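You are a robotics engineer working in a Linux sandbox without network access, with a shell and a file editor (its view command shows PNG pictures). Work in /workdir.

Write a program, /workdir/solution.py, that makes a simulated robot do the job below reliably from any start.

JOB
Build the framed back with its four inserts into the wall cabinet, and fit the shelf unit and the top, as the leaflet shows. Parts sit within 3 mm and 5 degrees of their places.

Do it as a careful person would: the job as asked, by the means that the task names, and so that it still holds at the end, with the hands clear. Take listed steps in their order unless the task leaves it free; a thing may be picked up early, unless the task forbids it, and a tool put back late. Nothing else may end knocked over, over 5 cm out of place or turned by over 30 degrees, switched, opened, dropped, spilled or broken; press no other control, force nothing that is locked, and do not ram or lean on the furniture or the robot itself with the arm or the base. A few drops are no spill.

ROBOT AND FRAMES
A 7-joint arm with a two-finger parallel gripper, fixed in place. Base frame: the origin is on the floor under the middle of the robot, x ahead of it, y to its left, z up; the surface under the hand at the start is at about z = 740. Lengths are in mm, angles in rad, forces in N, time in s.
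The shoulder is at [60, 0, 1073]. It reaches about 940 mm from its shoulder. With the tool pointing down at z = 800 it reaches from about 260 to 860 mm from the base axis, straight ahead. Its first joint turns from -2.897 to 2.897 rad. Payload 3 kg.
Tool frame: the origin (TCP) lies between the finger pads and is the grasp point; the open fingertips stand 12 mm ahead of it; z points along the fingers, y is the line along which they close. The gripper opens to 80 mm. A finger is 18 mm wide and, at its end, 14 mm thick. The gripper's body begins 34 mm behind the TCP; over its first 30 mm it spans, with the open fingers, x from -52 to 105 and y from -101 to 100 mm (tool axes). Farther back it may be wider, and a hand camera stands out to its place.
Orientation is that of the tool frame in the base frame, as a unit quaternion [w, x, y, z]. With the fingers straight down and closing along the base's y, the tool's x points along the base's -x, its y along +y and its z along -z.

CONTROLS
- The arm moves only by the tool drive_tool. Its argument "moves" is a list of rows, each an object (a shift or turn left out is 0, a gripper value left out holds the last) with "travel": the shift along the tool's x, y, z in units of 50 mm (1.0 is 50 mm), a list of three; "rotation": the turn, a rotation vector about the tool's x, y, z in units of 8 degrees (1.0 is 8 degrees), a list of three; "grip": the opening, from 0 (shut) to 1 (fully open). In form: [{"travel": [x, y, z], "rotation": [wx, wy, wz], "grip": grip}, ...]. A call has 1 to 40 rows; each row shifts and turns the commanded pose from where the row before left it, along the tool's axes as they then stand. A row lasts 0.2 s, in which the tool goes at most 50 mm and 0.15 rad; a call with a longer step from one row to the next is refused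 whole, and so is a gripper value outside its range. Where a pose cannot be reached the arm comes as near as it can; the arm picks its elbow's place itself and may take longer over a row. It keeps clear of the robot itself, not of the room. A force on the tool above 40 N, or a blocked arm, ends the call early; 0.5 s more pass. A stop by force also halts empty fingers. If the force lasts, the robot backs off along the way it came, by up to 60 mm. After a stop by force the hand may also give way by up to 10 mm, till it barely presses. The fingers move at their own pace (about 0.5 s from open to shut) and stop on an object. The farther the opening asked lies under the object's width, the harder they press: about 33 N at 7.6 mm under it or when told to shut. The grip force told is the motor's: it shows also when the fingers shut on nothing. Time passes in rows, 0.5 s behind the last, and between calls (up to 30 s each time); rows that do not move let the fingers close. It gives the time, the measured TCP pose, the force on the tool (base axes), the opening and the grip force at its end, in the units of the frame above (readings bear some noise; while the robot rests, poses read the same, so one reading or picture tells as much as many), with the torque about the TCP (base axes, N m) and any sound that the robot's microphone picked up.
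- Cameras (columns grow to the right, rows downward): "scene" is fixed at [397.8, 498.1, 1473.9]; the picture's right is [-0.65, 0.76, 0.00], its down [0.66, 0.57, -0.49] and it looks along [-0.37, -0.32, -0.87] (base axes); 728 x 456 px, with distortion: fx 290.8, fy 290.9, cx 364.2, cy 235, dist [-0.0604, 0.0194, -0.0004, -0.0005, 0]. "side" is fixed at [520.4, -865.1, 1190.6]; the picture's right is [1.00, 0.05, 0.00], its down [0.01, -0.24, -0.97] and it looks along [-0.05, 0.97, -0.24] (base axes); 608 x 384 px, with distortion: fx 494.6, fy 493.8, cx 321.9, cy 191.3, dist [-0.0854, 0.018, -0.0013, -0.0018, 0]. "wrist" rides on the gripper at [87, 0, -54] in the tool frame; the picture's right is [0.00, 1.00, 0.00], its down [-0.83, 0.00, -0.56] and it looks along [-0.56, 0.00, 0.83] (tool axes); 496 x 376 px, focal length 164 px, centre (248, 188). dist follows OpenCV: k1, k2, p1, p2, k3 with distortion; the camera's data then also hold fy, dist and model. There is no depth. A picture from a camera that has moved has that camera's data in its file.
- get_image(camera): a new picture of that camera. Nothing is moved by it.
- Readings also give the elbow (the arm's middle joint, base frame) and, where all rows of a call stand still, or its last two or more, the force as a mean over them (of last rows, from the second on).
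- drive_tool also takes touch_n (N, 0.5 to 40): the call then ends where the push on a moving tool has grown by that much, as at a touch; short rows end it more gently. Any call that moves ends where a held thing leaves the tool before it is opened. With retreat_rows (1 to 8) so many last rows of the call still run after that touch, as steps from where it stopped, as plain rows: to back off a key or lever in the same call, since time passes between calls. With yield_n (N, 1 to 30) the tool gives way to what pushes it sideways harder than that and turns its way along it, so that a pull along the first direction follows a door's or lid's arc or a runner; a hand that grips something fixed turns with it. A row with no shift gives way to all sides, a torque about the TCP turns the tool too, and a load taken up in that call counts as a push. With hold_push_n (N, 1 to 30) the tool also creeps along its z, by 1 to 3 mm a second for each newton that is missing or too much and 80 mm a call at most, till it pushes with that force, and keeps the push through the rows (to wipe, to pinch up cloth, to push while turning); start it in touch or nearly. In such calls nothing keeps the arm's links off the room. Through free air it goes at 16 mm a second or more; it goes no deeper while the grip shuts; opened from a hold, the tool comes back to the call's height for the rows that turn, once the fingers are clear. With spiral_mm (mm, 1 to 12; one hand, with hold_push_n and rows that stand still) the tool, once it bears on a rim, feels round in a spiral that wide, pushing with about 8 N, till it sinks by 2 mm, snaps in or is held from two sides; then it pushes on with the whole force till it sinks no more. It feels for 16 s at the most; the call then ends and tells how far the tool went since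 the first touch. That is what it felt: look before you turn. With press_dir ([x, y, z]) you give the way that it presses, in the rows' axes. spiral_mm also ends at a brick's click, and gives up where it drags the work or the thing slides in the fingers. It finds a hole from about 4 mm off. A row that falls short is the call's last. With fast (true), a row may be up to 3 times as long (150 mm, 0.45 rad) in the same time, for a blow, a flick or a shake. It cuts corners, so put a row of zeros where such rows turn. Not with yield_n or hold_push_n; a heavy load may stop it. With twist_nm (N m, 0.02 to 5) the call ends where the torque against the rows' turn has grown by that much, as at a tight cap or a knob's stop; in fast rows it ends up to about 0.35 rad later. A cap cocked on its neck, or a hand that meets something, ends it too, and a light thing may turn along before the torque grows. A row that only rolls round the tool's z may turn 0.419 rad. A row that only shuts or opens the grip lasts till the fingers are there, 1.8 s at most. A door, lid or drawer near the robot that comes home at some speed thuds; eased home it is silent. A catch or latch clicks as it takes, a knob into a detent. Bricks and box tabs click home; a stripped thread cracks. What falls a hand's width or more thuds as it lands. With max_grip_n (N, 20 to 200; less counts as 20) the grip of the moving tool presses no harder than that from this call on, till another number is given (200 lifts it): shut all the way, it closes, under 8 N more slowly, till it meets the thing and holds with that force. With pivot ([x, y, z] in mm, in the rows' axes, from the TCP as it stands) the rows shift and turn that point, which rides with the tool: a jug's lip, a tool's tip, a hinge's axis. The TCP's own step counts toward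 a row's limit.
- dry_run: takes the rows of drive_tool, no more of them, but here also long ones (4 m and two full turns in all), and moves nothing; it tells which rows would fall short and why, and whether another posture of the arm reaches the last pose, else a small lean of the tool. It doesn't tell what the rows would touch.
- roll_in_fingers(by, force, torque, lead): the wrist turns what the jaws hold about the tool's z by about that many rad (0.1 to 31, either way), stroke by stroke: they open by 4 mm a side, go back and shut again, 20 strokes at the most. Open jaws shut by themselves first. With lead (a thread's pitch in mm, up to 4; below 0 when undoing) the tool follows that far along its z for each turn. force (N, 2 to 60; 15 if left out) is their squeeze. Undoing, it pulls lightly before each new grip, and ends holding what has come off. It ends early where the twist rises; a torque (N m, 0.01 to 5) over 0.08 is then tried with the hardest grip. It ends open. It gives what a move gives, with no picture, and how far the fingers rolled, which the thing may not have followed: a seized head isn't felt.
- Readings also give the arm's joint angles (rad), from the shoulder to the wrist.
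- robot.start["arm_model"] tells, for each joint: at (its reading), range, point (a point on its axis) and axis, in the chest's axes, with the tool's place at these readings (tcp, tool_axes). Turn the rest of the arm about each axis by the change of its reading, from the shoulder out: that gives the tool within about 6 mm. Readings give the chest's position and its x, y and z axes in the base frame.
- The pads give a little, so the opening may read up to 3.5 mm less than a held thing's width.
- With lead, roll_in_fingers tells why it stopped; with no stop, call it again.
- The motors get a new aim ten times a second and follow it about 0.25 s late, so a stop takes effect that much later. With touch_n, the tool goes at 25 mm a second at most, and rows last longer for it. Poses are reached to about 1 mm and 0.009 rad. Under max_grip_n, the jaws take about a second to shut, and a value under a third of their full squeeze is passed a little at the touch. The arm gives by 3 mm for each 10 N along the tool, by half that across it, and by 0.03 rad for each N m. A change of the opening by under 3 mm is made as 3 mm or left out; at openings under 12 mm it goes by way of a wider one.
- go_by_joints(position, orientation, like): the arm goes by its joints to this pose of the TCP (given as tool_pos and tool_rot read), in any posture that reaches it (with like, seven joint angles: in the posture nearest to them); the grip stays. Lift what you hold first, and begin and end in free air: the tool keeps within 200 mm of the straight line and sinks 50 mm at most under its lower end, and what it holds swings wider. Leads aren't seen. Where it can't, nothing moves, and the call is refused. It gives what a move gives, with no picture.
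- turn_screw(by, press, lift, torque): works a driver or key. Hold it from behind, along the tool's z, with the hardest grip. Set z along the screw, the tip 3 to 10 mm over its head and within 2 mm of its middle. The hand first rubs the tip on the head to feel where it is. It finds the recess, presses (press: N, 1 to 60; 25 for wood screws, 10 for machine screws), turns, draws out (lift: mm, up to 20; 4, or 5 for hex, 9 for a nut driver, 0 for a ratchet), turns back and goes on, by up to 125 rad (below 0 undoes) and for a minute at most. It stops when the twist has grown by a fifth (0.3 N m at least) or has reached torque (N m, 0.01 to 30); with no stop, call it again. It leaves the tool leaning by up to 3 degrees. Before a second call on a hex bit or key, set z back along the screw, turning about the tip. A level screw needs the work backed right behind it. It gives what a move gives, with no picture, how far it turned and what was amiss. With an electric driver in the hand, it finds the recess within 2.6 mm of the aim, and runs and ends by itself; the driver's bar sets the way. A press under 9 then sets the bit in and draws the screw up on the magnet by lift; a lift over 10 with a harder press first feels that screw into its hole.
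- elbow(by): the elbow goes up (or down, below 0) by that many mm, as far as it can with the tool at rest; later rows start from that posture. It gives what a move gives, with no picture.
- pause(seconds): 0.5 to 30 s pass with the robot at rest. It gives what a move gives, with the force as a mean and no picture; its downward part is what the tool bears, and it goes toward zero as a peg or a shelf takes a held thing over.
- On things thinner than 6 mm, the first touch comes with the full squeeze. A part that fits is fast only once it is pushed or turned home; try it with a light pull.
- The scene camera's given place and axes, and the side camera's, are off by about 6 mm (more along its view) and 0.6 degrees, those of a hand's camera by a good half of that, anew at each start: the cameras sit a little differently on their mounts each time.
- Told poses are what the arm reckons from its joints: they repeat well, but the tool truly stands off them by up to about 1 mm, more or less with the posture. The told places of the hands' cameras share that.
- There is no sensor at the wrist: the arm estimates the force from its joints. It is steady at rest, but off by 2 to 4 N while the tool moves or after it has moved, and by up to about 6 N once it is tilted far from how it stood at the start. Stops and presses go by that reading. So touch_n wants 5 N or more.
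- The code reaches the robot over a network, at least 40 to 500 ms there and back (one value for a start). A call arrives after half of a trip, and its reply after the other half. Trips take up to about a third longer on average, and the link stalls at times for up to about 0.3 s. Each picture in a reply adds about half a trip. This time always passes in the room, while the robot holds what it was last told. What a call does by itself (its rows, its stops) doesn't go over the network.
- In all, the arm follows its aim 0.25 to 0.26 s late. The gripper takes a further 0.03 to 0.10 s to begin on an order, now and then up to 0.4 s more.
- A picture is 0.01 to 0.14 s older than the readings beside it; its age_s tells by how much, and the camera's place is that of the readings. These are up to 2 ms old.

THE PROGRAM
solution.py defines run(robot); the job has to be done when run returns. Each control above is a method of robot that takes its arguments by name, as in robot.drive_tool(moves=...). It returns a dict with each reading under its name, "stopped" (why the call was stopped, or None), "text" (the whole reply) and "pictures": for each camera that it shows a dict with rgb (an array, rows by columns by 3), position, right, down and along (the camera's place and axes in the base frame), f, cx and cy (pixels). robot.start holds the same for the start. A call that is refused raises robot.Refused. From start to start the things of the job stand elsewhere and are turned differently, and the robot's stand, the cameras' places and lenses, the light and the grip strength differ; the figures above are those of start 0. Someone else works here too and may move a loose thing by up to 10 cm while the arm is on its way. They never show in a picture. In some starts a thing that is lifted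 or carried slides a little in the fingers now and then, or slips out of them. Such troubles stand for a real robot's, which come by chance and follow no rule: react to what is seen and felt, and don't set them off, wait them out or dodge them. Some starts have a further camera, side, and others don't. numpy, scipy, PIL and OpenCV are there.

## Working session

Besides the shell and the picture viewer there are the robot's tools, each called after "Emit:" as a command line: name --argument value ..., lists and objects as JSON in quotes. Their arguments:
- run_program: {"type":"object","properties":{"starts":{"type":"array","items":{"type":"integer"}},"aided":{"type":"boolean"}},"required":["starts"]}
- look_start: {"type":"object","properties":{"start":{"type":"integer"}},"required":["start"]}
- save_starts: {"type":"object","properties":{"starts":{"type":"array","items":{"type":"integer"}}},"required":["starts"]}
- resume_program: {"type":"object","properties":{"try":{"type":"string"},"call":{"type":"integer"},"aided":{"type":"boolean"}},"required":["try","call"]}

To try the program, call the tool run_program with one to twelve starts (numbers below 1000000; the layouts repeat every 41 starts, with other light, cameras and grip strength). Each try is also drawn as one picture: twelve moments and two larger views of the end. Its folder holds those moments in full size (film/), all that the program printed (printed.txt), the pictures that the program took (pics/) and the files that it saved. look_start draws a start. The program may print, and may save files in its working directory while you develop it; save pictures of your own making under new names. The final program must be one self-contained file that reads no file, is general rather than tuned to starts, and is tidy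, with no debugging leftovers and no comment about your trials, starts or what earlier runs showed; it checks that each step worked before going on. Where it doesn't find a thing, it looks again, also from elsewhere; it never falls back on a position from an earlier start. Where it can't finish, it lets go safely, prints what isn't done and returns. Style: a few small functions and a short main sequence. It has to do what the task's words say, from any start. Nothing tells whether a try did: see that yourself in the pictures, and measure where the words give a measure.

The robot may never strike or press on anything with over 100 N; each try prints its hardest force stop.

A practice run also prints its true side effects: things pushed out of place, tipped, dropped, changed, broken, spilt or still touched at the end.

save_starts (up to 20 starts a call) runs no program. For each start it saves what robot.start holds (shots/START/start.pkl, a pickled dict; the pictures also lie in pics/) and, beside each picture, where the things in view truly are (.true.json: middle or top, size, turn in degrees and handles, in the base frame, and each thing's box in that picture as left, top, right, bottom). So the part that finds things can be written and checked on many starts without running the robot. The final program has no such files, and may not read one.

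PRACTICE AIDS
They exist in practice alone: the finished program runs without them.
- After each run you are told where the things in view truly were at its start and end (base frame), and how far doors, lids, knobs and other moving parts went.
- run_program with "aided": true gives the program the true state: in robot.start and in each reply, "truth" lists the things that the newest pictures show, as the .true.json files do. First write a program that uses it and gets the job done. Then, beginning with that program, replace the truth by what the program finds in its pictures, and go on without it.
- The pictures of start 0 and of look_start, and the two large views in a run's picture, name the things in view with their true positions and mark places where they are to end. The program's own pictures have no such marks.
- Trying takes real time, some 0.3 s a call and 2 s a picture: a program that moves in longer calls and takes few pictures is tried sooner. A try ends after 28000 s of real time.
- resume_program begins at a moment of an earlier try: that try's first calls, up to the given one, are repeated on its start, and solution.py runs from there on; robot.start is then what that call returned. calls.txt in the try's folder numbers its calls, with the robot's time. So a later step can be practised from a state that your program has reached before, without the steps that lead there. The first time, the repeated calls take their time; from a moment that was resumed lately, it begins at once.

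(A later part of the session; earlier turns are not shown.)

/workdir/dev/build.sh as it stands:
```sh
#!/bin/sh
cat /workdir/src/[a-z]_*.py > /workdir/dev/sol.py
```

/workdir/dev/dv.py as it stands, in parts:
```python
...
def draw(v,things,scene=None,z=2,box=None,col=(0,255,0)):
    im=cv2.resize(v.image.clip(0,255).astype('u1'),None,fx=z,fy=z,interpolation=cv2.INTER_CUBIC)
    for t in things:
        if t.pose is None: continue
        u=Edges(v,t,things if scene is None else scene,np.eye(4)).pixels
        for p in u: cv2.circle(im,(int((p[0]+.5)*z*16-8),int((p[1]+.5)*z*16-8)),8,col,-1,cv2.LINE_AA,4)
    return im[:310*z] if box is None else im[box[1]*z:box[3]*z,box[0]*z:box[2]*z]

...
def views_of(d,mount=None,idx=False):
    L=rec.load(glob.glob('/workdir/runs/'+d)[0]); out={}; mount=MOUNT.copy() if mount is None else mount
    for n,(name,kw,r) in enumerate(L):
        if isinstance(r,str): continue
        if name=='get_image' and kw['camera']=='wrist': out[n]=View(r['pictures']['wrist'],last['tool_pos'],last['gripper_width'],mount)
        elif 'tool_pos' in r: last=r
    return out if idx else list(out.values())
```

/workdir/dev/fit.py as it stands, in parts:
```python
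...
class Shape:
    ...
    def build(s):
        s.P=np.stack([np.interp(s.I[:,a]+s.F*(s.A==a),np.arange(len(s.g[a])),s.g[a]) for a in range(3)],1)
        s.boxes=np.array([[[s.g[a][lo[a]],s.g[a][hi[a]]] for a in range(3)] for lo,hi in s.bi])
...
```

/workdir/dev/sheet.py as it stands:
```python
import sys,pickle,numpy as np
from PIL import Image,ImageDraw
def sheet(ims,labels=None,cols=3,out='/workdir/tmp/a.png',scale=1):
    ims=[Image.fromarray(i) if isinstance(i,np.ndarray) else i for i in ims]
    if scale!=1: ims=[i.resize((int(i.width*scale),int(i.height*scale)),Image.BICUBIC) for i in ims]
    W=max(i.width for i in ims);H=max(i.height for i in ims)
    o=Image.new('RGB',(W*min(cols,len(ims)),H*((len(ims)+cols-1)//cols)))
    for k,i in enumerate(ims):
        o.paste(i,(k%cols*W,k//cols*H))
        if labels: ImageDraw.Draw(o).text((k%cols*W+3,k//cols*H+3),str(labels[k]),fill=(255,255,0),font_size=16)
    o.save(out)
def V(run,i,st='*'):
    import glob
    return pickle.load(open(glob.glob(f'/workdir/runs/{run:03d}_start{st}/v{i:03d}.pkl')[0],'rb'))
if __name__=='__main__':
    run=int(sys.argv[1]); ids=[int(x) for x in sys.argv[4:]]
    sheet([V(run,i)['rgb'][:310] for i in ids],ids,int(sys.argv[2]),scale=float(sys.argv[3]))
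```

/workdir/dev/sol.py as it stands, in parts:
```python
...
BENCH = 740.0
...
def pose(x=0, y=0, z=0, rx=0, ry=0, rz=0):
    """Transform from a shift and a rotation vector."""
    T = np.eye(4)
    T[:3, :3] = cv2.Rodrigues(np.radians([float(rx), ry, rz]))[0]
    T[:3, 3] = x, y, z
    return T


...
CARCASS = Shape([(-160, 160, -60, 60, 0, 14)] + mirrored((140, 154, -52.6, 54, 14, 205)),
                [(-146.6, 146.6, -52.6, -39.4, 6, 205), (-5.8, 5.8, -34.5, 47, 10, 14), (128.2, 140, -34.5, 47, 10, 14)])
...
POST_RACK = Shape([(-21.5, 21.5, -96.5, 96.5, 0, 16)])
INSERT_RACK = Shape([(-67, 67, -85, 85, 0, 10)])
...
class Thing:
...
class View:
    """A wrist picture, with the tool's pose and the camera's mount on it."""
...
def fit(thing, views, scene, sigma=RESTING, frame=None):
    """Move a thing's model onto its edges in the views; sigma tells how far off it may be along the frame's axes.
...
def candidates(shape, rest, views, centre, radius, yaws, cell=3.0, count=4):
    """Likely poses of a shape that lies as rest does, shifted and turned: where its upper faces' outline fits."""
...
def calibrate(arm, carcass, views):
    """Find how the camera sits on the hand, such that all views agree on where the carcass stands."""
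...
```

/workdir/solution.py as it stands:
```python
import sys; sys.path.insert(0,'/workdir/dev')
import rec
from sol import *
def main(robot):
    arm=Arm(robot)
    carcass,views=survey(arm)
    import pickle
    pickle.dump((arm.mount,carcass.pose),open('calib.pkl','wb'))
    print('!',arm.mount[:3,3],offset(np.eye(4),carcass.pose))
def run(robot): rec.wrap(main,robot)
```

Emit:
run_program --starts '[0,4,6,7,8,9,10,11,12,13,14,15]'

```text
start 0: the program ran to its end; ended at 39 s after 28 calls; force stops 0; side effects: none; picture: runs/011_start0/film.png
truly, at the start (base frame, mm): 
truly, at the end (base frame, mm): 
! [ 88.41   1.16 -59.86] [413.34 240.31 738.82  -0.08  -0.03 -45.46]
real 30 s, waiting 22 s, 28 calls

start 4: the program ran to its end; ended at 39 s after 28 calls; force stops 0; side effects: none; picture: runs/011_start4/film.png
truly, at the start (base frame, mm): 
truly, at the end (base frame, mm): 
! [ 85.63   4.61 -52.76] [385.1  486.8  740.93   0.01  -0.07 -45.43]
real 29 s, waiting 22 s, 28 calls

start 6: the program ran to its end; ended at 40 s after 28 calls; force stops 0; side effects: none; picture: runs/011_start6/film.png
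truly, at the start (base frame, mm): 
truly, at the end (base frame, mm): 
! [ 81.96  -3.4  -49.67] [430.52 416.82 739.04   0.09   0.11 114.94]
real 30 s, waiting 24 s, 28 calls

start 7: the program ran to its end; ended at 36 s after 28 calls; force stops 0; side effects: none; picture: runs/011_start7/film.png
truly, at the start (base frame, mm): 
truly, at the end (base frame, mm): 
! [ 91.36  -3.17 -63.2 ] [468.99 407.39 742.91   0.12  -0.02 -44.29]
real 29 s, waiting 20 s, 28 calls

start 8: the program ran to its end; ended at 44 s after 28 calls; force stops 0; side effects: none; picture: runs/011_start8/film.png
truly, at the start (base frame, mm): 
truly, at the end (base frame, mm): 
! [ 87.82   0.35 -54.6 ] [383.49 296.11 739.23   0.02   0.03 -45.97]
real 32 s, waiting 23 s, 28 calls

start 9: the program ran to its end; ended at 41 s after 28 calls; force stops 0; side effects: none; picture: runs/011_start9/film.png
truly, at the start (base frame, mm): 
truly, at the end (base frame, mm): 
! [ 93.43  -1.04 -57.7 ] [382.82 360.86 739.08  -0.     0.02 -38.68]
real 33 s, waiting 24 s, 28 calls

start 10: the program ran to its end; ended at 38 s after 28 calls; force stops 0; side effects: none; picture: runs/011_start10/film.png
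truly, at the start (base frame, mm): wall cabinet carcass middle [380.0, 365.0, 847.0], turned -50.0 degrees; long rail middle [276.0, 543.0, 755.0], turned 41.0 degrees; long rail middle [189.0, 603.0, 755.0], turned 47.0 degrees; tenoned rail middle [247.0, 585.0, 754.0], turned 40.0 degrees; long stile middle [119.0, 617.0, 828.0], turned 135.0 degrees; short muntin middle [42.0, 540.0, 785.0], turned -45.0 degrees; long stile middle [157.0, 655.0, 828.0], turned -45.0 degrees; short muntin middle [81.0, 578.0, 785.0], turned -45.0 degrees; cherry insert middle [588.0, 204.0, 777.0], turned -45.0 degrees; cherry insert middle [553.0, 168.0, 777.0], turned -45.0 degrees; cherry insert middle [518.0, 133.0, 777.0], turned -45.0 degrees; cherry insert middle [482.0, 98.0, 777.0], turned -45.0 degrees; shelf unit middle [770.0, 213.0, 788.0], turned -152.0 degrees; cabinet top board middle [560.0, 522.0, 759.0], turned -29.0 degrees
truly, at the end (base frame, mm): wall cabinet carcass middle [380.0, 365.0, 847.0], turned -50.0 degrees; long rail middle [276.0, 543.0, 755.0], turned 41.0 degrees; long rail middle [189.0, 603.0, 755.0], turned 47.0 degrees; tenoned rail middle [247.0, 585.0, 754.0], turned 40.0 degrees; long stile middle [119.0, 617.0, 828.0], turned 135.0 degrees; short muntin middle [42.0, 540.0, 785.0], turned -45.0 degrees; long stile middle [157.0, 655.0, 828.0], turned -45.0 degrees; short muntin middle [81.0, 578.0, 785.0], turned -45.0 degrees; cherry insert middle [588.0, 204.0, 777.0], turned -45.0 degrees; cherry insert middle [553.0, 168.0, 777.0], turned -45.0 degrees; cherry insert middle [518.0, 133.0, 777.0], turned -45.0 degrees; cherry insert middle [482.0, 98.0, 777.0], turned -45.0 degrees; shelf unit middle [770.0, 213.0, 788.0], turned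 -152.0 degrees; cabinet top board middle [560.0, 522.0, 759.0], turned -29.0 degrees; split insert middle [742.0, 358.0, 742.0], turned -45.0 degrees
! [ 80.69   0.45 -53.32] [378.91 364.76 739.98   0.04   0.03 -49.97]
real 30 s, waiting 24 s, 28 calls

start 11: the program ran to its end; ended at 46 s after 28 calls; force stops 0; side effects: none; picture: runs/011_start11/film.png
truly, at the start (base frame, mm): wall cabinet carcass middle [354.0, 329.0, 847.0], turned 128.0 degrees; long rail middle [286.0, 578.0, 755.0], turned 42.0 degrees; long rail middle [220.0, 609.0, 755.0], turned 46.0 degrees; tenoned rail middle [253.0, 600.0, 754.0], turned 45.0 degrees; long stile middle [154.0, 652.0, 828.0], turned 135.0 degrees; short muntin middle [78.0, 576.0, 785.0], turned -45.0 degrees; long stile middle [192.0, 690.0, 828.0], turned -45.0 degrees; short muntin middle [116.0, 614.0, 785.0], turned -45.0 degrees; cherry insert middle [624.0, 239.0, 777.0], turned -45.0 degrees; cherry insert middle [588.0, 204.0, 777.0], turned -45.0 degrees; cherry insert middle [553.0, 168.0, 777.0], turned -45.0 degrees; cherry insert middle [518.0, 133.0, 777.0], turned -45.0 degrees; shelf unit middle [796.0, 311.0, 788.0], turned -26.0 degrees; cabinet top board middle [594.0, 480.0, 759.0], turned -116.0 degrees
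truly, at the end (base frame, mm): wall cabinet carcass middle [354.0, 329.0, 847.0], turned 128.0 degrees; long rail middle [286.0, 578.0, 755.0], turned 42.0 degrees; long rail middle [220.0, 609.0, 755.0], turned 46.0 degrees; tenoned rail middle [253.0, 600.0, 754.0], turned 45.0 degrees; long stile middle [154.0, 652.0, 828.0], turned 135.0 degrees; short muntin middle [78.0, 576.0, 785.0], turned -45.0 degrees; long stile middle [192.0, 690.0, 828.0], turned -45.0 degrees; short muntin middle [116.0, 614.0, 785.0], turned -45.0 degrees; cherry insert middle [624.0, 239.0, 777.0], turned -45.0 degrees; cherry insert middle [588.0, 204.0, 777.0], turned -45.0 degrees; cherry insert middle [553.0, 168.0, 777.0], turned -45.0 degrees; cherry insert middle [518.0, 133.0, 777.0], turned -45.0 degrees; shelf unit middle [796.0, 311.0, 788.0], turned -26.0 degrees; cabinet top board middle [594.0, 480.0, 759.0], turned -116.0 degrees; scrap tray middle [670.0, 83.0, 751.0], turned -45.0 degrees; split insert middle [801.0, 381.0, 742.0], turned -43.0 degrees
! [ 82.07  -0.21 -49.49] [353.91 329.08 740.72  -0.01   0.02 128.52]
real 38 s, waiting 27 s, 28 calls

start 12: the program ran to its end; ended at 44 s after 28 calls; force stops 0; side effects: none; picture: runs/011_start12/film.png
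truly, at the start (base frame, mm): 
truly, at the end (base frame, mm): 
! [ 80.75  -2.22 -47.67] [374.35 347.1  739.33  -0.09   0.02 -39.73]
real 33 s, waiting 23 s, 28 calls

start 13: the program ran to its end; ended at 35 s after 28 calls; force stops 0; side effects: none; picture: runs/011_start13/film.png
truly, at the start (base frame, mm): 
truly, at the end (base frame, mm): 
! [ 83.9   -2.22 -52.27] [587.51 374.73 740.7    0.12  -0.01 -45.7 ]
real 28 s, waiting 20 s, 28 calls

start 14: the program ran to its end; ended at 47 s after 28 calls; force stops 0; side effects: none; picture: runs/011_start14/film.png
truly, at the start (base frame, mm): wall cabinet carcass middle [375.0, 443.0, 847.0], turned 110.0 degrees; long rail middle [252.0, 633.0, 755.0], turned 44.0 degrees; long rail middle [205.0, 701.0, 755.0], turned 49.0 degrees; tenoned rail middle [192.0, 628.0, 754.0], turned -135.0 degrees; long stile middle [154.0, 723.0, 828.0], turned 135.0 degrees; short muntin middle [78.0, 646.0, 785.0], turned -45.0 degrees; long stile middle [192.0, 761.0, 828.0], turned -45.0 degrees; short muntin middle [116.0, 684.0, 785.0], turned -45.0 degrees; cherry insert middle [624.0, 310.0, 777.0], turned -45.0 degrees; cherry insert middle [588.0, 274.0, 777.0], turned -45.0 degrees; cherry insert middle [553.0, 239.0, 777.0], turned -45.0 degrees; cherry insert middle [518.0, 204.0, 777.0], turned -45.0 degrees; shelf unit middle [750.0, 328.0, 788.0], turned 47.0 degrees; cabinet top board middle [539.0, 568.0, 759.0], turned -45.0 degrees
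truly, at the end (base frame, mm): wall cabinet carcass middle [375.0, 443.0, 847.0], turned 110.0 degrees; long rail middle [252.0, 633.0, 755.0], turned 44.0 degrees; long rail middle [205.0, 701.0, 755.0], turned 49.0 degrees; tenoned rail middle [192.0, 628.0, 754.0], turned -135.0 degrees; long stile middle [154.0, 723.0, 828.0], turned 135.0 degrees; short muntin middle [78.0, 646.0, 785.0], turned -45.0 degrees; long stile middle [192.0, 761.0, 828.0], turned -45.0 degrees; short muntin middle [116.0, 684.0, 785.0], turned -45.0 degrees; cherry insert middle [624.0, 310.0, 777.0], turned -45.0 degrees; cherry insert middle [588.0, 274.0, 777.0], turned -45.0 degrees; cherry insert middle [553.0, 239.0, 777.0], turned -45.0 degrees; cherry insert middle [518.0, 204.0, 777.0], turned -45.0 degrees; shelf unit middle [750.0, 328.0, 788.0], turned 47.0 degrees; cabinet top board middle [539.0, 568.0, 759.0], turned -45.0 degrees; scrap tray middle [670.0, 154.0, 751.0], turned -45.0 degrees
! [ 81.67   1.13 -47.81] [373.25 443.13 739.62  -0.     0.04 110.39]
real 34 s, waiting 24 s, 28 calls

start 15: the program ran to its end; ended at 37 s after 28 calls; force stops 0; side effects: none; picture: runs/011_start15/film.png
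truly, at the start (base frame, mm): 
truly, at the end (base frame, mm): 
! [ 86.16  -0.79 -53.41] [438.52 305.18 739.52   0.06   0.04 -42.79]
real 30 s, waiting 20 s, 28 calls
```

Emit:
run_program --starts '[16,17,18,19,20,21,22,23,24,25,26,27]'

```text
start 16: the program ran to its end; ended at 46 s after 28 calls; force stops 0; side effects: none; picture: runs/012_start16/film.png
truly, at the start (base frame, mm): 
truly, at the end (base frame, mm): 
! [ 86.7   -2.44 -55.46] [344.03 412.16 741.07   0.07  -0.03 -43.78]
real 31 s, waiting 24 s, 28 calls

start 17: the program ran to its end; ended at 43 s after 28 calls; force stops 0; side effects: none; picture: runs/012_start17/film.png
truly, at the start (base frame, mm): 
truly, at the end (base frame, mm): 
! [ 84.95  -0.93 -52.29] [455.05 315.02 740.57   0.02  -0.09 -29.61]
real 31 s, waiting 24 s, 28 calls

start 18: the program ran to its end; ended at 38 s after 28 calls; force stops 0; side effects: none; picture: runs/012_start18/film.png
truly, at the start (base frame, mm): 
truly, at the end (base frame, mm): 
! [ 88.1    1.95 -54.69] [394.61 357.42 740.46  -0.01   0.07 141.44]
real 29 s, waiting 24 s, 28 calls

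start 19: the program ran to its end; ended at 9 s after 8 calls; force stops 0; side effects: none; picture: runs/012_start19/film.png
truly, at the start (base frame, mm): wall cabinet carcass middle [462.0, 295.0, 847.0], turned -45.0 degrees; long rail middle [417.0, 516.0, 755.0], turned 45.0 degrees; long rail middle [308.0, 576.0, 755.0], turned 41.0 degrees; tenoned rail middle [327.0, 506.0, 754.0], turned 48.0 degrees; long stile middle [225.0, 581.0, 828.0], turned 135.0 degrees; short muntin middle [148.0, 505.0, 785.0], turned -45.0 degrees; long stile middle [263.0, 619.0, 828.0], turned -45.0 degrees; short muntin middle [187.0, 543.0, 785.0], turned -45.0 degrees; cherry insert middle [694.0, 168.0, 777.0], turned -45.0 degrees; cherry insert middle [659.0, 133.0, 777.0], turned -45.0 degrees; cherry insert middle [624.0, 98.0, 777.0], turned -45.0 degrees; cherry insert middle [588.0, 62.0, 777.0], turned -45.0 degrees; shelf unit middle [809.0, 223.0, 788.0], turned -43.0 degrees; cabinet top board middle [629.0, 463.0, 759.0], turned -2.0 degrees; cotton rag middle [-286.0, 541.0, 883.0], its own corners [[-283.0, 362.0, 881.0], [-113.0, 534.0, 882.0], [-291.0, 717.0, 881.0], [-466.0, 544.0, 882.0]], 96% lying open
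truly, at the end (base frame, mm): wall cabinet carcass middle [462.0, 295.0, 847.0], turned -45.0 degrees; long rail middle [417.0, 516.0, 755.0], turned 45.0 degrees; long rail middle [308.0, 576.0, 755.0], turned 41.0 degrees; tenoned rail middle [327.0, 506.0, 754.0], turned 48.0 degrees; long stile middle [225.0, 581.0, 828.0], turned 135.0 degrees; short muntin middle [148.0, 505.0, 785.0], turned -45.0 degrees; long stile middle [263.0, 619.0, 828.0], turned -45.0 degrees; short muntin middle [187.0, 543.0, 785.0], turned -45.0 degrees; cherry insert middle [694.0, 168.0, 777.0], turned -45.0 degrees; cherry insert middle [659.0, 133.0, 777.0], turned -45.0 degrees; cherry insert middle [624.0, 98.0, 777.0], turned -45.0 degrees; cherry insert middle [588.0, 62.0, 777.0], turned -45.0 degrees; shelf unit middle [809.0, 223.0, 788.0], turned -43.0 degrees; cabinet top board middle [629.0, 463.0, 759.0], turned -2.0 degrees
r(s.robot,name)(**kw)
           ~~~~~~~~~~~~~~~~~~~~~^^^^^^
           ~~~~~~~~~~~~^^
Refused: it found no way there; nothing moved

real 5 s, waiting 5 s, 8 calls

start 20: the program ran to its end; ended at 37 s after 28 calls; force stops 0; side effects: none; picture: runs/012_start20/film.png
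truly, at the start (base frame, mm): 
truly, at the end (base frame, mm): 
! [ 81.31   1.69 -54.19] [525.68 332.46 740.79   0.03   0.03 -62.01]
real 29 s, waiting 23 s, 28 calls

start 21: the program ran to its end; ended at 34 s after 28 calls; force stops 0; side effects: none; picture: runs/012_start21/film.png
truly, at the start (base frame, mm): 
truly, at the end (base frame, mm): 
! [ 85.09  -1.86 -53.26] [502.44 424.04 739.48  -0.05   0.05 -56.48]
real 26 s, waiting 21 s, 28 calls

start 22: the program ran to its end; ended at 46 s after 28 calls; force stops 0; side effects: none; picture: runs/012_start22/film.png
truly, at the start (base frame, mm): 
truly, at the end (base frame, mm): 
! [ 84.84  -3.97 -48.68] [507.6    1.92 738.92  -0.     0.   -93.76]
real 31 s, waiting 26 s, 28 calls

start 23: the program ran to its end; ended at 41 s after 28 calls; force stops 0; side effects: none; picture: runs/012_start23/film.png
truly, at the start (base frame, mm): 
truly, at the end (base frame, mm): 
! [ 88.74  -2.33 -53.37] [446.05 352.14 739.35   0.04  -0.11 -42.08]
real 33 s, waiting 26 s, 28 calls

start 24: the program ran to its end; ended at 35 s after 28 calls; force stops 0; side effects: none; picture: runs/012_start24/film.png
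truly, at the start (base frame, mm): 
truly, at the end (base frame, mm): 
! [ 82.04   1.41 -48.64] [304.45 426.84 740.26   0.03  -0.12 130.2 ]
real 29 s, waiting 22 s, 28 calls

start 25: the program ran to its end; ended at 45 s after 28 calls; force stops 0; side effects: none; picture: runs/012_start25/film.png
truly, at the start (base frame, mm): wall cabinet carcass middle [425.0, 257.0, 847.0], turned -55.0 degrees; long rail middle [324.0, 477.0, 755.0], turned 57.0 degrees; long rail middle [243.0, 501.0, 755.0], turned 41.0 degrees; tenoned rail middle [165.0, 651.0, 754.0], turned -141.0 degrees; long stile middle [190.0, 546.0, 828.0], turned 135.0 degrees; short muntin middle [113.0, 470.0, 785.0], turned -45.0 degrees; long stile middle [228.0, 584.0, 828.0], turned -45.0 degrees; short muntin middle [151.0, 508.0, 785.0], turned -45.0 degrees; cherry insert middle [659.0, 133.0, 777.0], turned -45.0 degrees; cherry insert middle [624.0, 98.0, 777.0], turned -45.0 degrees; cherry insert middle [588.0, 62.0, 777.0], turned -45.0 degrees; cherry insert middle [553.0, 27.0, 777.0], turned -45.0 degrees; shelf unit middle [774.0, 293.0, 788.0], turned 48.0 degrees; cabinet top board middle [591.0, 427.0, 759.0], turned -49.0 degrees; scrap tray middle [706.0, -23.0, 751.0], turned -45.0 degrees
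truly, at the end (base frame, mm): wall cabinet carcass middle [425.0, 257.0, 847.0], turned -55.0 degrees; long rail middle [324.0, 477.0, 755.0], turned 57.0 degrees; long rail middle [243.0, 501.0, 755.0], turned 41.0 degrees; tenoned rail middle [165.0, 651.0, 754.0], turned -141.0 degrees; long stile middle [190.0, 546.0, 828.0], turned 135.0 degrees; short muntin middle [113.0, 470.0, 785.0], turned -45.0 degrees; long stile middle [228.0, 584.0, 828.0], turned -45.0 degrees; short muntin middle [151.0, 508.0, 785.0], turned -45.0 degrees; cherry insert middle [659.0, 133.0, 777.0], turned -45.0 degrees; cherry insert middle [624.0, 98.0, 777.0], turned -45.0 degrees; cherry insert middle [588.0, 62.0, 777.0], turned -45.0 degrees; cherry insert middle [553.0, 27.0, 777.0], turned -45.0 degrees; shelf unit middle [774.0, 293.0, 788.0], turned 48.0 degrees; cabinet top board middle [591.0, 427.0, 759.0], turned -49.0 degrees; scrap tray middle [706.0, -23.0, 751.0], turned -45.0 degrees; split insert middle [813.0, 287.0, 742.0], turned -45.0 degrees
! [ 88.02   0.47 -52.41] [425.81 257.07 738.3    0.05   0.   -54.97]
real 30 s, waiting 24 s, 28 calls

start 26: the program ran to its end; ended at 35 s after 28 calls; force stops 0; side effects: none; picture: runs/012_start26/film.png
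truly, at the start (base frame, mm): 
truly, at the end (base frame, mm): 
! [ 86.37   1.34 -55.83] [439.78 301.04 738.57  -0.08  -0.1  -54.14]
real 27 s, waiting 22 s, 28 calls

start 27: the program ran to its end; ended at 9 s after 8 calls; force stops 0; side effects: none; picture: runs/012_start27/film.png
truly, at the start (base frame, mm): 
truly, at the end (base frame, mm): 
r(s.robot,name)(**kw)
           ~~~~~~~~~~~~~~~~~~~~~^^^^^^
           ~~~~~~~~~~~~^^
Refused: it found no way there; nothing moved

real 5 s, waiting 5 s, 8 calls
```

Emit:
run_program --starts '[28,29,30,31,32,33,34,35,36,37,38,39]'

```text
start 28: the program ran to its end; ended at 10 s after 8 calls; force stops 0; side effects: none; picture: runs/013_start28/film.png
truly, at the start (base frame, mm): wall cabinet carcass middle [408.0, 393.0, 847.0], turned -47.0 degrees; long rail middle [288.0, 583.0, 755.0], turned 42.0 degrees; long rail middle [211.0, 635.0, 755.0], turned 49.0 degrees; tenoned rail middle [248.0, 603.0, 754.0], turned 44.0 degrees; long stile middle [154.0, 652.0, 828.0], turned 135.0 degrees; short muntin middle [78.0, 576.0, 785.0], turned -45.0 degrees; long stile middle [192.0, 690.0, 828.0], turned -45.0 degrees; short muntin middle [116.0, 614.0, 785.0], turned -45.0 degrees; cherry insert middle [624.0, 239.0, 777.0], turned -45.0 degrees; cherry insert middle [588.0, 204.0, 777.0], turned -45.0 degrees; cherry insert middle [553.0, 168.0, 777.0], turned -45.0 degrees; cherry insert middle [518.0, 133.0, 777.0], turned -45.0 degrees; shelf unit middle [700.0, 292.0, 788.0], turned -47.0 degrees; cabinet top board middle [630.0, 538.0, 759.0], turned -143.0 degrees
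truly, at the end (base frame, mm): wall cabinet carcass middle [408.0, 393.0, 847.0], turned -47.0 degrees; long rail middle [288.0, 583.0, 755.0], turned 42.0 degrees; long rail middle [211.0, 635.0, 755.0], turned 49.0 degrees; tenoned rail middle [248.0, 603.0, 754.0], turned 44.0 degrees; long stile middle [154.0, 652.0, 828.0], turned 135.0 degrees; short muntin middle [78.0, 576.0, 785.0], turned -45.0 degrees; long stile middle [192.0, 690.0, 828.0], turned -45.0 degrees; short muntin middle [116.0, 614.0, 785.0], turned -45.0 degrees; cherry insert middle [624.0, 239.0, 777.0], turned -45.0 degrees; cherry insert middle [588.0, 204.0, 777.0], turned -45.0 degrees; cherry insert middle [553.0, 168.0, 777.0], turned -45.0 degrees; cherry insert middle [518.0, 133.0, 777.0], turned -45.0 degrees; shelf unit middle [700.0, 292.0, 788.0], turned -47.0 degrees; cabinet top board middle [630.0, 538.0, 759.0], turned -143.0 degrees
r(s.robot,name)(**kw)
           ~~~~~~~~~~~~~~~~~~~~~^^^^^^
           ~~~~~~~~~~~~^^
Refused: it found no way there; nothing moved

real 5 s, waiting 5 s, 8 calls

start 29: the program ran to its end; ended at 49 s after 28 calls; force stops 0; side effects: none; picture: runs/013_start29/film.png
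truly, at the start (base frame, mm): 
truly, at the end (base frame, mm): 
! [ 84.84  -0.53 -56.44] [503.51 406.81 740.72   0.    -0.08 -40.71]
real 33 s, waiting 26 s, 28 calls

start 30: the program ran to its end; ended at 39 s after 28 calls; force stops 0; side effects: none; picture: runs/013_start30/film.png
truly, at the start (base frame, mm): wall cabinet carcass middle [517.0, 371.0, 847.0], turned 138.0 degrees; long rail middle [401.0, 522.0, 755.0], turned 44.0 degrees; long rail middle [321.0, 576.0, 755.0], turned 48.0 degrees; tenoned rail middle [374.0, 565.0, 754.0], turned 43.0 degrees; long stile middle [260.0, 617.0, 828.0], turned 135.0 degrees; short muntin middle [184.0, 540.0, 785.0], turned -45.0 degrees; long stile middle [298.0, 655.0, 828.0], turned -45.0 degrees; short muntin middle [222.0, 578.0, 785.0], turned -45.0 degrees; cherry insert middle [730.0, 204.0, 777.0], turned -45.0 degrees; cherry insert middle [694.0, 168.0, 777.0], turned -45.0 degrees; cherry insert middle [659.0, 133.0, 777.0], turned -45.0 degrees; cherry insert middle [624.0, 98.0, 777.0], turned -45.0 degrees; shelf unit middle [816.0, 250.0, 788.0], turned -139.0 degrees; cabinet top board middle [653.0, 471.0, 759.0], turned -41.0 degrees
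truly, at the end (base frame, mm): wall cabinet carcass middle [517.0, 371.0, 847.0], turned 138.0 degrees; long rail middle [401.0, 522.0, 755.0], turned 44.0 degrees; long rail middle [321.0, 576.0, 755.0], turned 48.0 degrees; tenoned rail middle [374.0, 565.0, 754.0], turned 43.0 degrees; long stile middle [260.0, 617.0, 828.0], turned 135.0 degrees; short muntin middle [184.0, 540.0, 785.0], turned -45.0 degrees; long stile middle [298.0, 655.0, 828.0], turned -45.0 degrees; short muntin middle [222.0, 578.0, 785.0], turned -45.0 degrees; cherry insert middle [730.0, 204.0, 777.0], turned -45.0 degrees; cherry insert middle [694.0, 168.0, 777.0], turned -45.0 degrees; cherry insert middle [659.0, 133.0, 777.0], turned -45.0 degrees; cherry insert middle [624.0, 98.0, 777.0], turned -45.0 degrees; shelf unit middle [816.0, 250.0, 788.0], turned -139.0 degrees; cabinet top board middle [653.0, 471.0, 759.0], turned -41.0 degrees; scrap tray middle [776.0, 48.0, 751.0], turned -45.0 degrees
! [ 88.92   2.32 -56.17] [516.22 371.77 738.99   0.08   0.1  138.25]
real 28 s, waiting 22 s, 28 calls

start 31: the program ran to its end; ended at 35 s after 28 calls; force stops 0; side effects: none; picture: runs/013_start31/film.png
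truly, at the start (base frame, mm): wall cabinet carcass middle [384.0, 394.0, 847.0], turned -41.0 degrees; long rail middle [294.0, 584.0, 755.0], turned 41.0 degrees; long rail middle [206.0, 638.0, 755.0], turned 49.0 degrees; tenoned rail middle [234.0, 593.0, 754.0], turned 49.0 degrees; long stile middle [154.0, 652.0, 828.0], turned 135.0 degrees; short muntin middle [78.0, 576.0, 785.0], turned -45.0 degrees; long stile middle [192.0, 690.0, 828.0], turned -45.0 degrees; short muntin middle [116.0, 614.0, 785.0], turned -45.0 degrees; cherry insert middle [624.0, 239.0, 777.0], turned -45.0 degrees; cherry insert middle [588.0, 204.0, 777.0], turned -45.0 degrees; cherry insert middle [553.0, 168.0, 777.0], turned -45.0 degrees; cherry insert middle [518.0, 133.0, 777.0], turned -45.0 degrees; shelf unit middle [695.0, 303.0, 788.0], turned 98.0 degrees; cabinet top board middle [528.0, 513.0, 759.0], turned -45.0 degrees; scrap tray middle [670.0, 83.0, 751.0], turned -45.0 degrees
truly, at the end (base frame, mm): wall cabinet carcass middle [384.0, 394.0, 847.0], turned -41.0 degrees; long rail middle [294.0, 584.0, 755.0], turned 41.0 degrees; long rail middle [206.0, 638.0, 755.0], turned 49.0 degrees; tenoned rail middle [234.0, 593.0, 754.0], turned 49.0 degrees; long stile middle [154.0, 652.0, 828.0], turned 135.0 degrees; short muntin middle [78.0, 576.0, 785.0], turned -45.0 degrees; long stile middle [192.0, 690.0, 828.0], turned -45.0 degrees; short muntin middle [116.0, 614.0, 785.0], turned -45.0 degrees; cherry insert middle [624.0, 239.0, 777.0], turned -45.0 degrees; cherry insert middle [588.0, 204.0, 777.0], turned -45.0 degrees; cherry insert middle [553.0, 168.0, 777.0], turned -45.0 degrees; cherry insert middle [518.0, 133.0, 777.0],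 turned -45.0 degrees; shelf unit middle [695.0, 303.0, 788.0], turned 98.0 degrees; cabinet top board middle [528.0, 513.0, 759.0], turned -45.0 degrees; split insert middle [778.0, 393.0, 742.0], turned -45.0 degrees
! [ 84.82  -2.85 -52.27] [383.72 394.05 739.71   0.04   0.08 -41.1 ]
real 26 s, waiting 20 s, 28 calls

start 32: the program ran to its end; ended at 35 s after 28 calls; force stops 0; side effects: none; picture: runs/013_start32/film.png
truly, at the start (base frame, mm): wall cabinet carcass middle [259.0, 401.0, 847.0], turned -48.0 degrees; long rail middle [-33.0, 503.0, 755.0], turned 136.0 degrees; long rail middle [176.0, 606.0, 755.0], turned 45.0 degrees; tenoned rail middle [82.0, 619.0, 754.0], turned 35.0 degrees; long stile middle [13.0, 652.0, 828.0], turned 135.0 degrees; short muntin middle [-64.0, 576.0, 785.0], turned -45.0 degrees; long stile middle [51.0, 690.0, 828.0], turned -45.0 degrees; short muntin middle [-25.0, 614.0, 785.0], turned -45.0 degrees; cherry insert middle [482.0, 239.0, 777.0], turned -45.0 degrees; cherry insert middle [447.0, 204.0, 777.0], turned -45.0 degrees; cherry insert middle [412.0, 168.0, 777.0], turned -45.0 degrees; cherry insert middle [376.0, 133.0, 777.0], turned -45.0 degrees; shelf unit middle [653.0, 387.0, 788.0], turned 73.0 degrees; cabinet top board middle [395.0, 507.0, 759.0], turned -39.0 degrees
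truly, at the end (base frame, mm): wall cabinet carcass middle [259.0, 401.0, 847.0], turned -48.0 degrees; long rail middle [-33.0, 503.0, 755.0], turned 136.0 degrees; long rail middle [176.0, 606.0, 755.0], turned 45.0 degrees; tenoned rail middle [82.0, 619.0, 754.0], turned 35.0 degrees; long stile middle [13.0, 652.0, 828.0], turned 135.0 degrees; short muntin middle [-64.0, 576.0, 785.0], turned -45.0 degrees; long stile middle [51.0, 690.0, 828.0], turned -45.0 degrees; short muntin middle [-25.0, 614.0, 785.0], turned -45.0 degrees; cherry insert middle [482.0, 239.0, 777.0], turned -45.0 degrees; cherry insert middle [447.0, 204.0, 777.0], turned -45.0 degrees; cherry insert middle [412.0, 168.0, 777.0], turned -45.0 degrees; cherry insert middle [376.0, 133.0, 777.0], turned -45.0 degrees; shelf unit middle [653.0, 387.0, 788.0], turned 73.0 degrees; cabinet top board middle [395.0, 507.0, 759.0], turned -39.0 degrees; split insert middle [662.0, 410.0, 742.0], turned -13.0 degrees
! [ 84.84   1.37 -57.06] [259.12 401.99 741.99   0.07   0.07 -47.96]
real 32 s, waiting 21 s, 28 calls

start 33: the program ran to its end; ended at 10 s after 8 calls; force stops 0; side effects: none; picture: runs/013_start33/film.png
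truly, at the start (base frame, mm): 
truly, at the end (base frame, mm): 
r(s.robot,name)(**kw)
           ~~~~~~~~~~~~~~~~~~~~~^^^^^^
           ~~~~~~~~~~~~^^
Refused: it found no way there; nothing moved

real 6 s, waiting 5 s, 8 calls

start 34: the program ran to its end; ended at 36 s after 28 calls; force stops 0; side effects: none; picture: runs/013_start34/film.png
truly, at the start (base frame, mm): 
truly, at the end (base frame, mm): 
! [ 88.92  -0.53 -51.85] [473.35 321.17 740.87  -0.01   0.13 141.14]
real 31 s, waiting 21 s, 28 calls

start 35: the program ran to its end; ended at 48 s after 28 calls; force stops 0; side effects: none; picture: runs/013_start35/film.png
truly, at the start (base frame, mm): wall cabinet carcass middle [541.0, 327.0, 847.0], turned -39.0 degrees; long rail middle [445.0, 531.0, 755.0], turned 43.0 degrees; long rail middle [370.0, 585.0, 755.0], turned 51.0 degrees; tenoned rail middle [445.0, 597.0, 754.0], turned 45.0 degrees; long stile middle [331.0, 617.0, 828.0], turned 135.0 degrees; short muntin middle [255.0, 540.0, 785.0], turned -45.0 degrees; long stile middle [369.0, 655.0, 828.0], turned -45.0 degrees; short muntin middle [293.0, 578.0, 785.0], turned -45.0 degrees; cherry insert middle [800.0, 204.0, 777.0], turned -45.0 degrees; cherry insert middle [765.0, 168.0, 777.0], turned -45.0 degrees; cherry insert middle [730.0, 133.0, 777.0], turned -45.0 degrees; cherry insert middle [694.0, 98.0, 777.0], turned -45.0 degrees; shelf unit middle [913.0, 233.0, 788.0], turned -80.0 degrees; cabinet top board middle [779.0, 529.0, 759.0], turned 174.0 degrees
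truly, at the end (base frame, mm): wall cabinet carcass middle [541.0, 327.0, 847.0], turned -39.0 degrees; long rail middle [445.0, 531.0, 755.0], turned 43.0 degrees; long rail middle [370.0, 585.0, 755.0], turned 51.0 degrees; tenoned rail middle [445.0, 597.0, 754.0], turned 45.0 degrees; long stile middle [331.0, 617.0, 828.0], turned 135.0 degrees; short muntin middle [255.0, 540.0, 785.0], turned -45.0 degrees; long stile middle [369.0, 655.0, 828.0], turned -45.0 degrees; short muntin middle [293.0, 578.0, 785.0], turned -45.0 degrees; cherry insert middle [800.0, 204.0, 777.0], turned -45.0 degrees; cherry insert middle [765.0, 168.0, 777.0], turned -45.0 degrees; cherry insert middle [730.0, 133.0, 777.0], turned -45.0 degrees; cherry insert middle [694.0, 98.0, 777.0], turned -45.0 degrees; shelf unit middle [913.0, 233.0, 788.0], turned -80.0 degrees; cabinet top board middle [779.0, 529.0, 759.0], turned 174.0 degrees; scrap tray middle [847.0, 48.0, 751.0], turned -45.0 degrees
! [ 86.12   2.84 -50.95] [540.77 327.13 741.25   0.03  -0.03 -38.73]
real 37 s, waiting 28 s, 28 calls

start 36: the program ran to its end; ended at 39 s after 28 calls; force stops 0; side effects: none; picture: runs/013_start36/film.png
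truly, at the start (base frame, mm): 
truly, at the end (base frame, mm): 
! [ 86.62  -1.78 -53.85] [444.32 432.76 740.89   0.    -0.04 -42.29]
real 32 s, waiting 22 s, 28 calls

start 37: the program ran to its end; ended at 38 s after 28 calls; force stops 0; side effects: none; picture: runs/013_start37/film.png
truly, at the start (base frame, mm): wall cabinet carcass middle [378.0, 381.0, 847.0], turned -103.0 degrees; long rail middle [452.0, 778.0, 755.0], turned -164.0 degrees; long rail middle [462.0, 633.0, 755.0], turned -2.0 degrees; tenoned rail middle [424.0, 581.0, 754.0], turned 3.0 degrees; long stile middle [420.0, 702.0, 828.0], turned 90.0 degrees; short muntin middle [312.0, 702.0, 785.0], turned -90.0 degrees; long stile middle [474.0, 702.0, 828.0], turned -90.0 degrees; short muntin middle [366.0, 702.0, 785.0], turned -90.0 degrees; cherry insert middle [460.0, 78.0, 777.0], turned -90.0 degrees; cherry insert middle [410.0, 78.0, 777.0], turned -90.0 degrees; cherry insert middle [360.0, 78.0, 777.0], turned -90.0 degrees; cherry insert middle [310.0, 78.0, 777.0], turned -90.0 degrees; shelf unit middle [564.0, 63.0, 788.0], turned -86.0 degrees; cabinet top board middle [597.0, 338.0, 759.0], turned -91.0 degrees
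truly, at the end (base frame, mm): wall cabinet carcass middle [378.0, 381.0, 847.0], turned -103.0 degrees; long rail middle [452.0, 778.0, 755.0], turned -164.0 degrees; long rail middle [462.0, 633.0, 755.0], turned -2.0 degrees; tenoned rail middle [424.0, 581.0, 754.0], turned 3.0 degrees; long stile middle [420.0, 702.0, 828.0], turned 90.0 degrees; short muntin middle [312.0, 702.0, 785.0], turned -90.0 degrees; long stile middle [474.0, 702.0, 828.0], turned -90.0 degrees; short muntin middle [366.0, 702.0, 785.0], turned -90.0 degrees; cherry insert middle [460.0, 78.0, 777.0], turned -90.0 degrees; cherry insert middle [410.0, 78.0, 777.0], turned -90.0 degrees; cherry insert middle [360.0, 78.0, 777.0], turned -90.0 degrees; cherry insert middle [310.0, 78.0, 777.0], turned -90.0 degrees; shelf unit middle [564.0, 63.0, 788.0], turned -86.0 degrees; cabinet top board middle [597.0, 338.0, 759.0], turned -91.0 degrees
! [ 88.5   -1.36 -57.89] [ 377.09  381.04  740.01   -0.18    0.1  -102.93]
real 31 s, waiting 23 s, 28 calls

start 38: the program ran to its end; ended at 37 s after 28 calls; force stops 0; side effects: none; picture: runs/013_start38/film.png
truly, at the start (base frame, mm): 
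truly, at the end (base frame, mm): 
! [ 84.99   1.66 -53.69] [435.57 295.41 739.77   0.12   0.06 -44.36]
real 29 s, waiting 21 s, 28 calls

start 39: the program ran to its end; ended at 36 s after 28 calls; force stops 0; side effects: none; picture: runs/013_start39/film.png
truly, at the start (base frame, mm): wall cabinet carcass middle [465.0, 335.0, 847.0], turned -43.0 degrees; long rail middle [356.0, 497.0, 755.0], turned 45.0 degrees; long rail middle [298.0, 544.0, 755.0], turned 46.0 degrees; tenoned rail middle [324.0, 529.0, 754.0], turned 45.0 degrees; long stile middle [225.0, 581.0, 828.0], turned 135.0 degrees; short muntin middle [148.0, 505.0, 785.0], turned -45.0 degrees; long stile middle [263.0, 619.0, 828.0], turned -45.0 degrees; short muntin middle [187.0, 543.0, 785.0], turned -45.0 degrees; cherry insert middle [694.0, 168.0, 777.0], turned -45.0 degrees; cherry insert middle [659.0, 133.0, 777.0], turned -45.0 degrees; cherry insert middle [624.0, 98.0, 777.0], turned -45.0 degrees; cherry insert middle [588.0, 62.0, 777.0], turned -45.0 degrees; shelf unit middle [775.0, 216.0, 788.0], turned -24.0 degrees; cabinet top board middle [662.0, 499.0, 759.0], turned -125.0 degrees
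truly, at the end (base frame, mm): wall cabinet carcass middle [465.0, 335.0, 847.0], turned -43.0 degrees; long rail middle [356.0, 497.0, 755.0], turned 45.0 degrees; long rail middle [298.0, 544.0, 755.0], turned 46.0 degrees; tenoned rail middle [324.0, 529.0, 754.0], turned 45.0 degrees; long stile middle [225.0, 581.0, 828.0], turned 135.0 degrees; short muntin middle [148.0, 505.0, 785.0], turned -45.0 degrees; long stile middle [263.0, 619.0, 828.0], turned -45.0 degrees; short muntin middle [187.0, 543.0, 785.0], turned -45.0 degrees; cherry insert middle [694.0, 168.0, 777.0], turned -45.0 degrees; cherry insert middle [659.0, 133.0, 777.0], turned -45.0 degrees; cherry insert middle [624.0, 98.0, 777.0], turned -45.0 degrees; cherry insert middle [588.0, 62.0, 777.0], turned -45.0 degrees; shelf unit middle [775.0, 216.0, 788.0], turned -24.0 degrees; cabinet top board middle [662.0, 499.0, 759.0], turned -125.0 degrees; scrap tray middle [741.0, 13.0, 751.0], turned -45.0 degrees
! [ 86.73  -3.22 -51.95] [465.4  335.11 739.49   0.05  -0.05 -42.92]
real 27 s, waiting 20 s, 28 calls
```

```bash
cd /workdir
cd dev; cat > t7.py <<'EOF'
from dv import *
def load(st):
    d=[x for x in sorted(glob.glob(f'/workdir/runs/01[0-9]_start{st}')) if os.path.exists(x+'/calib.pkl')]
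    if not d: return None
    m,T=pickle.load(open(d[-1]+'/calib.pkl','rb')); return views_of(d[-1].split('/')[-1],m),T
if __name__=='__main__':
    # measure the racks and the leaflet in start 1, close views of run 007
    import m1
    he,bodies,vd=pickle.load(open('m1.pkl','rb'))
    ims=[]
    views,T=load(1)
    pr=Thing('p',POST_RACK,pose(100.2,597.2,740,rz=-45)); ir=Thing('i',INSERT_RACK,pose(535.05,149.9,740,rz=-45))
    vs=[View(V(7,i),V(7,i)['tool_pos'],80,he) for i in (24,27,31,32,5,30)]
    sheet([draw(v,[pr,ir],z=2) for v in vs],cols=2,scale=.9)
EOF
python - <<'EOF'
import os,sys; sys.path.insert(0,'/workdir/dev')
from dv import *
class A: pass
for st in (1,2,3,5):
    views=views_of(f'010_start{st}'); arm=A(); arm.mount=views[0].mount; best=[]
    for s,place in candidates(CARCASS,pose(z=BENCH),views[:3],views[1].tool[:2,3],550,range(0,360,2),count=3):
        c=Thing('c',CARCASS,place); best.append((fit(c,views[:3],[]),c))
    c=max(best,key=lambda b:b[0])[1]; calibrate(arm,c,views); pickle.dump((arm.mount,c.pose),open(f'/workdir/runs/010_start{st}/calib.pkl','wb'))
EOF
python t7.py > /dev/null
```

```text
calib 9 [ 89.67   1.54 -53.41] [ 0.21  0.12 -0.08] [329.08 314.19 739.93  -0.02   0.02 -37.85] 18.317700712275506
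calib 9 [ 89.66   1.54 -53.55] [ 0.21  0.12 -0.08] [329.08 314.18 740.06  -0.03   0.02 -37.85] 16.733333079255484
calib 9 [ 89.68   1.51 -53.63] [ 0.21  0.13 -0.09] [329.09 314.16 740.14  -0.03   0.02 -37.84] 13.741641273846174
calib 8 [ 90.09  -2.4  -58.91] [ 0.21 -0.02  0.32] [536.28 396.52 739.92   0.05  -0.04 -47.24] 15.288473554754582
calib 8 [ 90.04  -2.41 -59.31] [ 0.22 -0.02  0.32] [536.27 396.52 740.3    0.05  -0.03 -47.25] 13.630832437008152
calib 8 [ 90.03  -2.42 -59.28] [ 0.22 -0.02  0.32] [536.27 396.51 740.26   0.05  -0.03 -47.25] 13.282497705093105
calib 9 [ 86.09  -0.59 -56.5 ] [-0.06 -0.29  0.49] [457.62 242.61 738.55  -0.01   0.05 -49.95] 14.950035471201526
calib 9 [ 86.06  -0.57 -56.66] [-0.05 -0.29  0.49] [457.61 242.6  738.69  -0.02   0.05 -49.95] 13.502337130797063
calib 9 [ 86.05  -0.58 -56.71] [-0.05 -0.29  0.49] [457.62 242.59 738.73  -0.02   0.04 -49.95] 13.078598185626525
calib 9 [ 89.75   0.54 -59.42] [0.34 0.   0.03] [335.55 407.79 739.92   0.02   0.07 136.36] 16.705081319957188
calib 9 [ 89.71   0.55 -59.39] [0.35 0.   0.03] [335.54 407.81 739.86   0.01   0.06 136.36] 13.453532888330345
calib 9 [ 89.71   0.55 -59.36] [0.35 0.   0.03] [335.54 407.81 739.83   0.02   0.06 136.36] 13.043625201744351
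```

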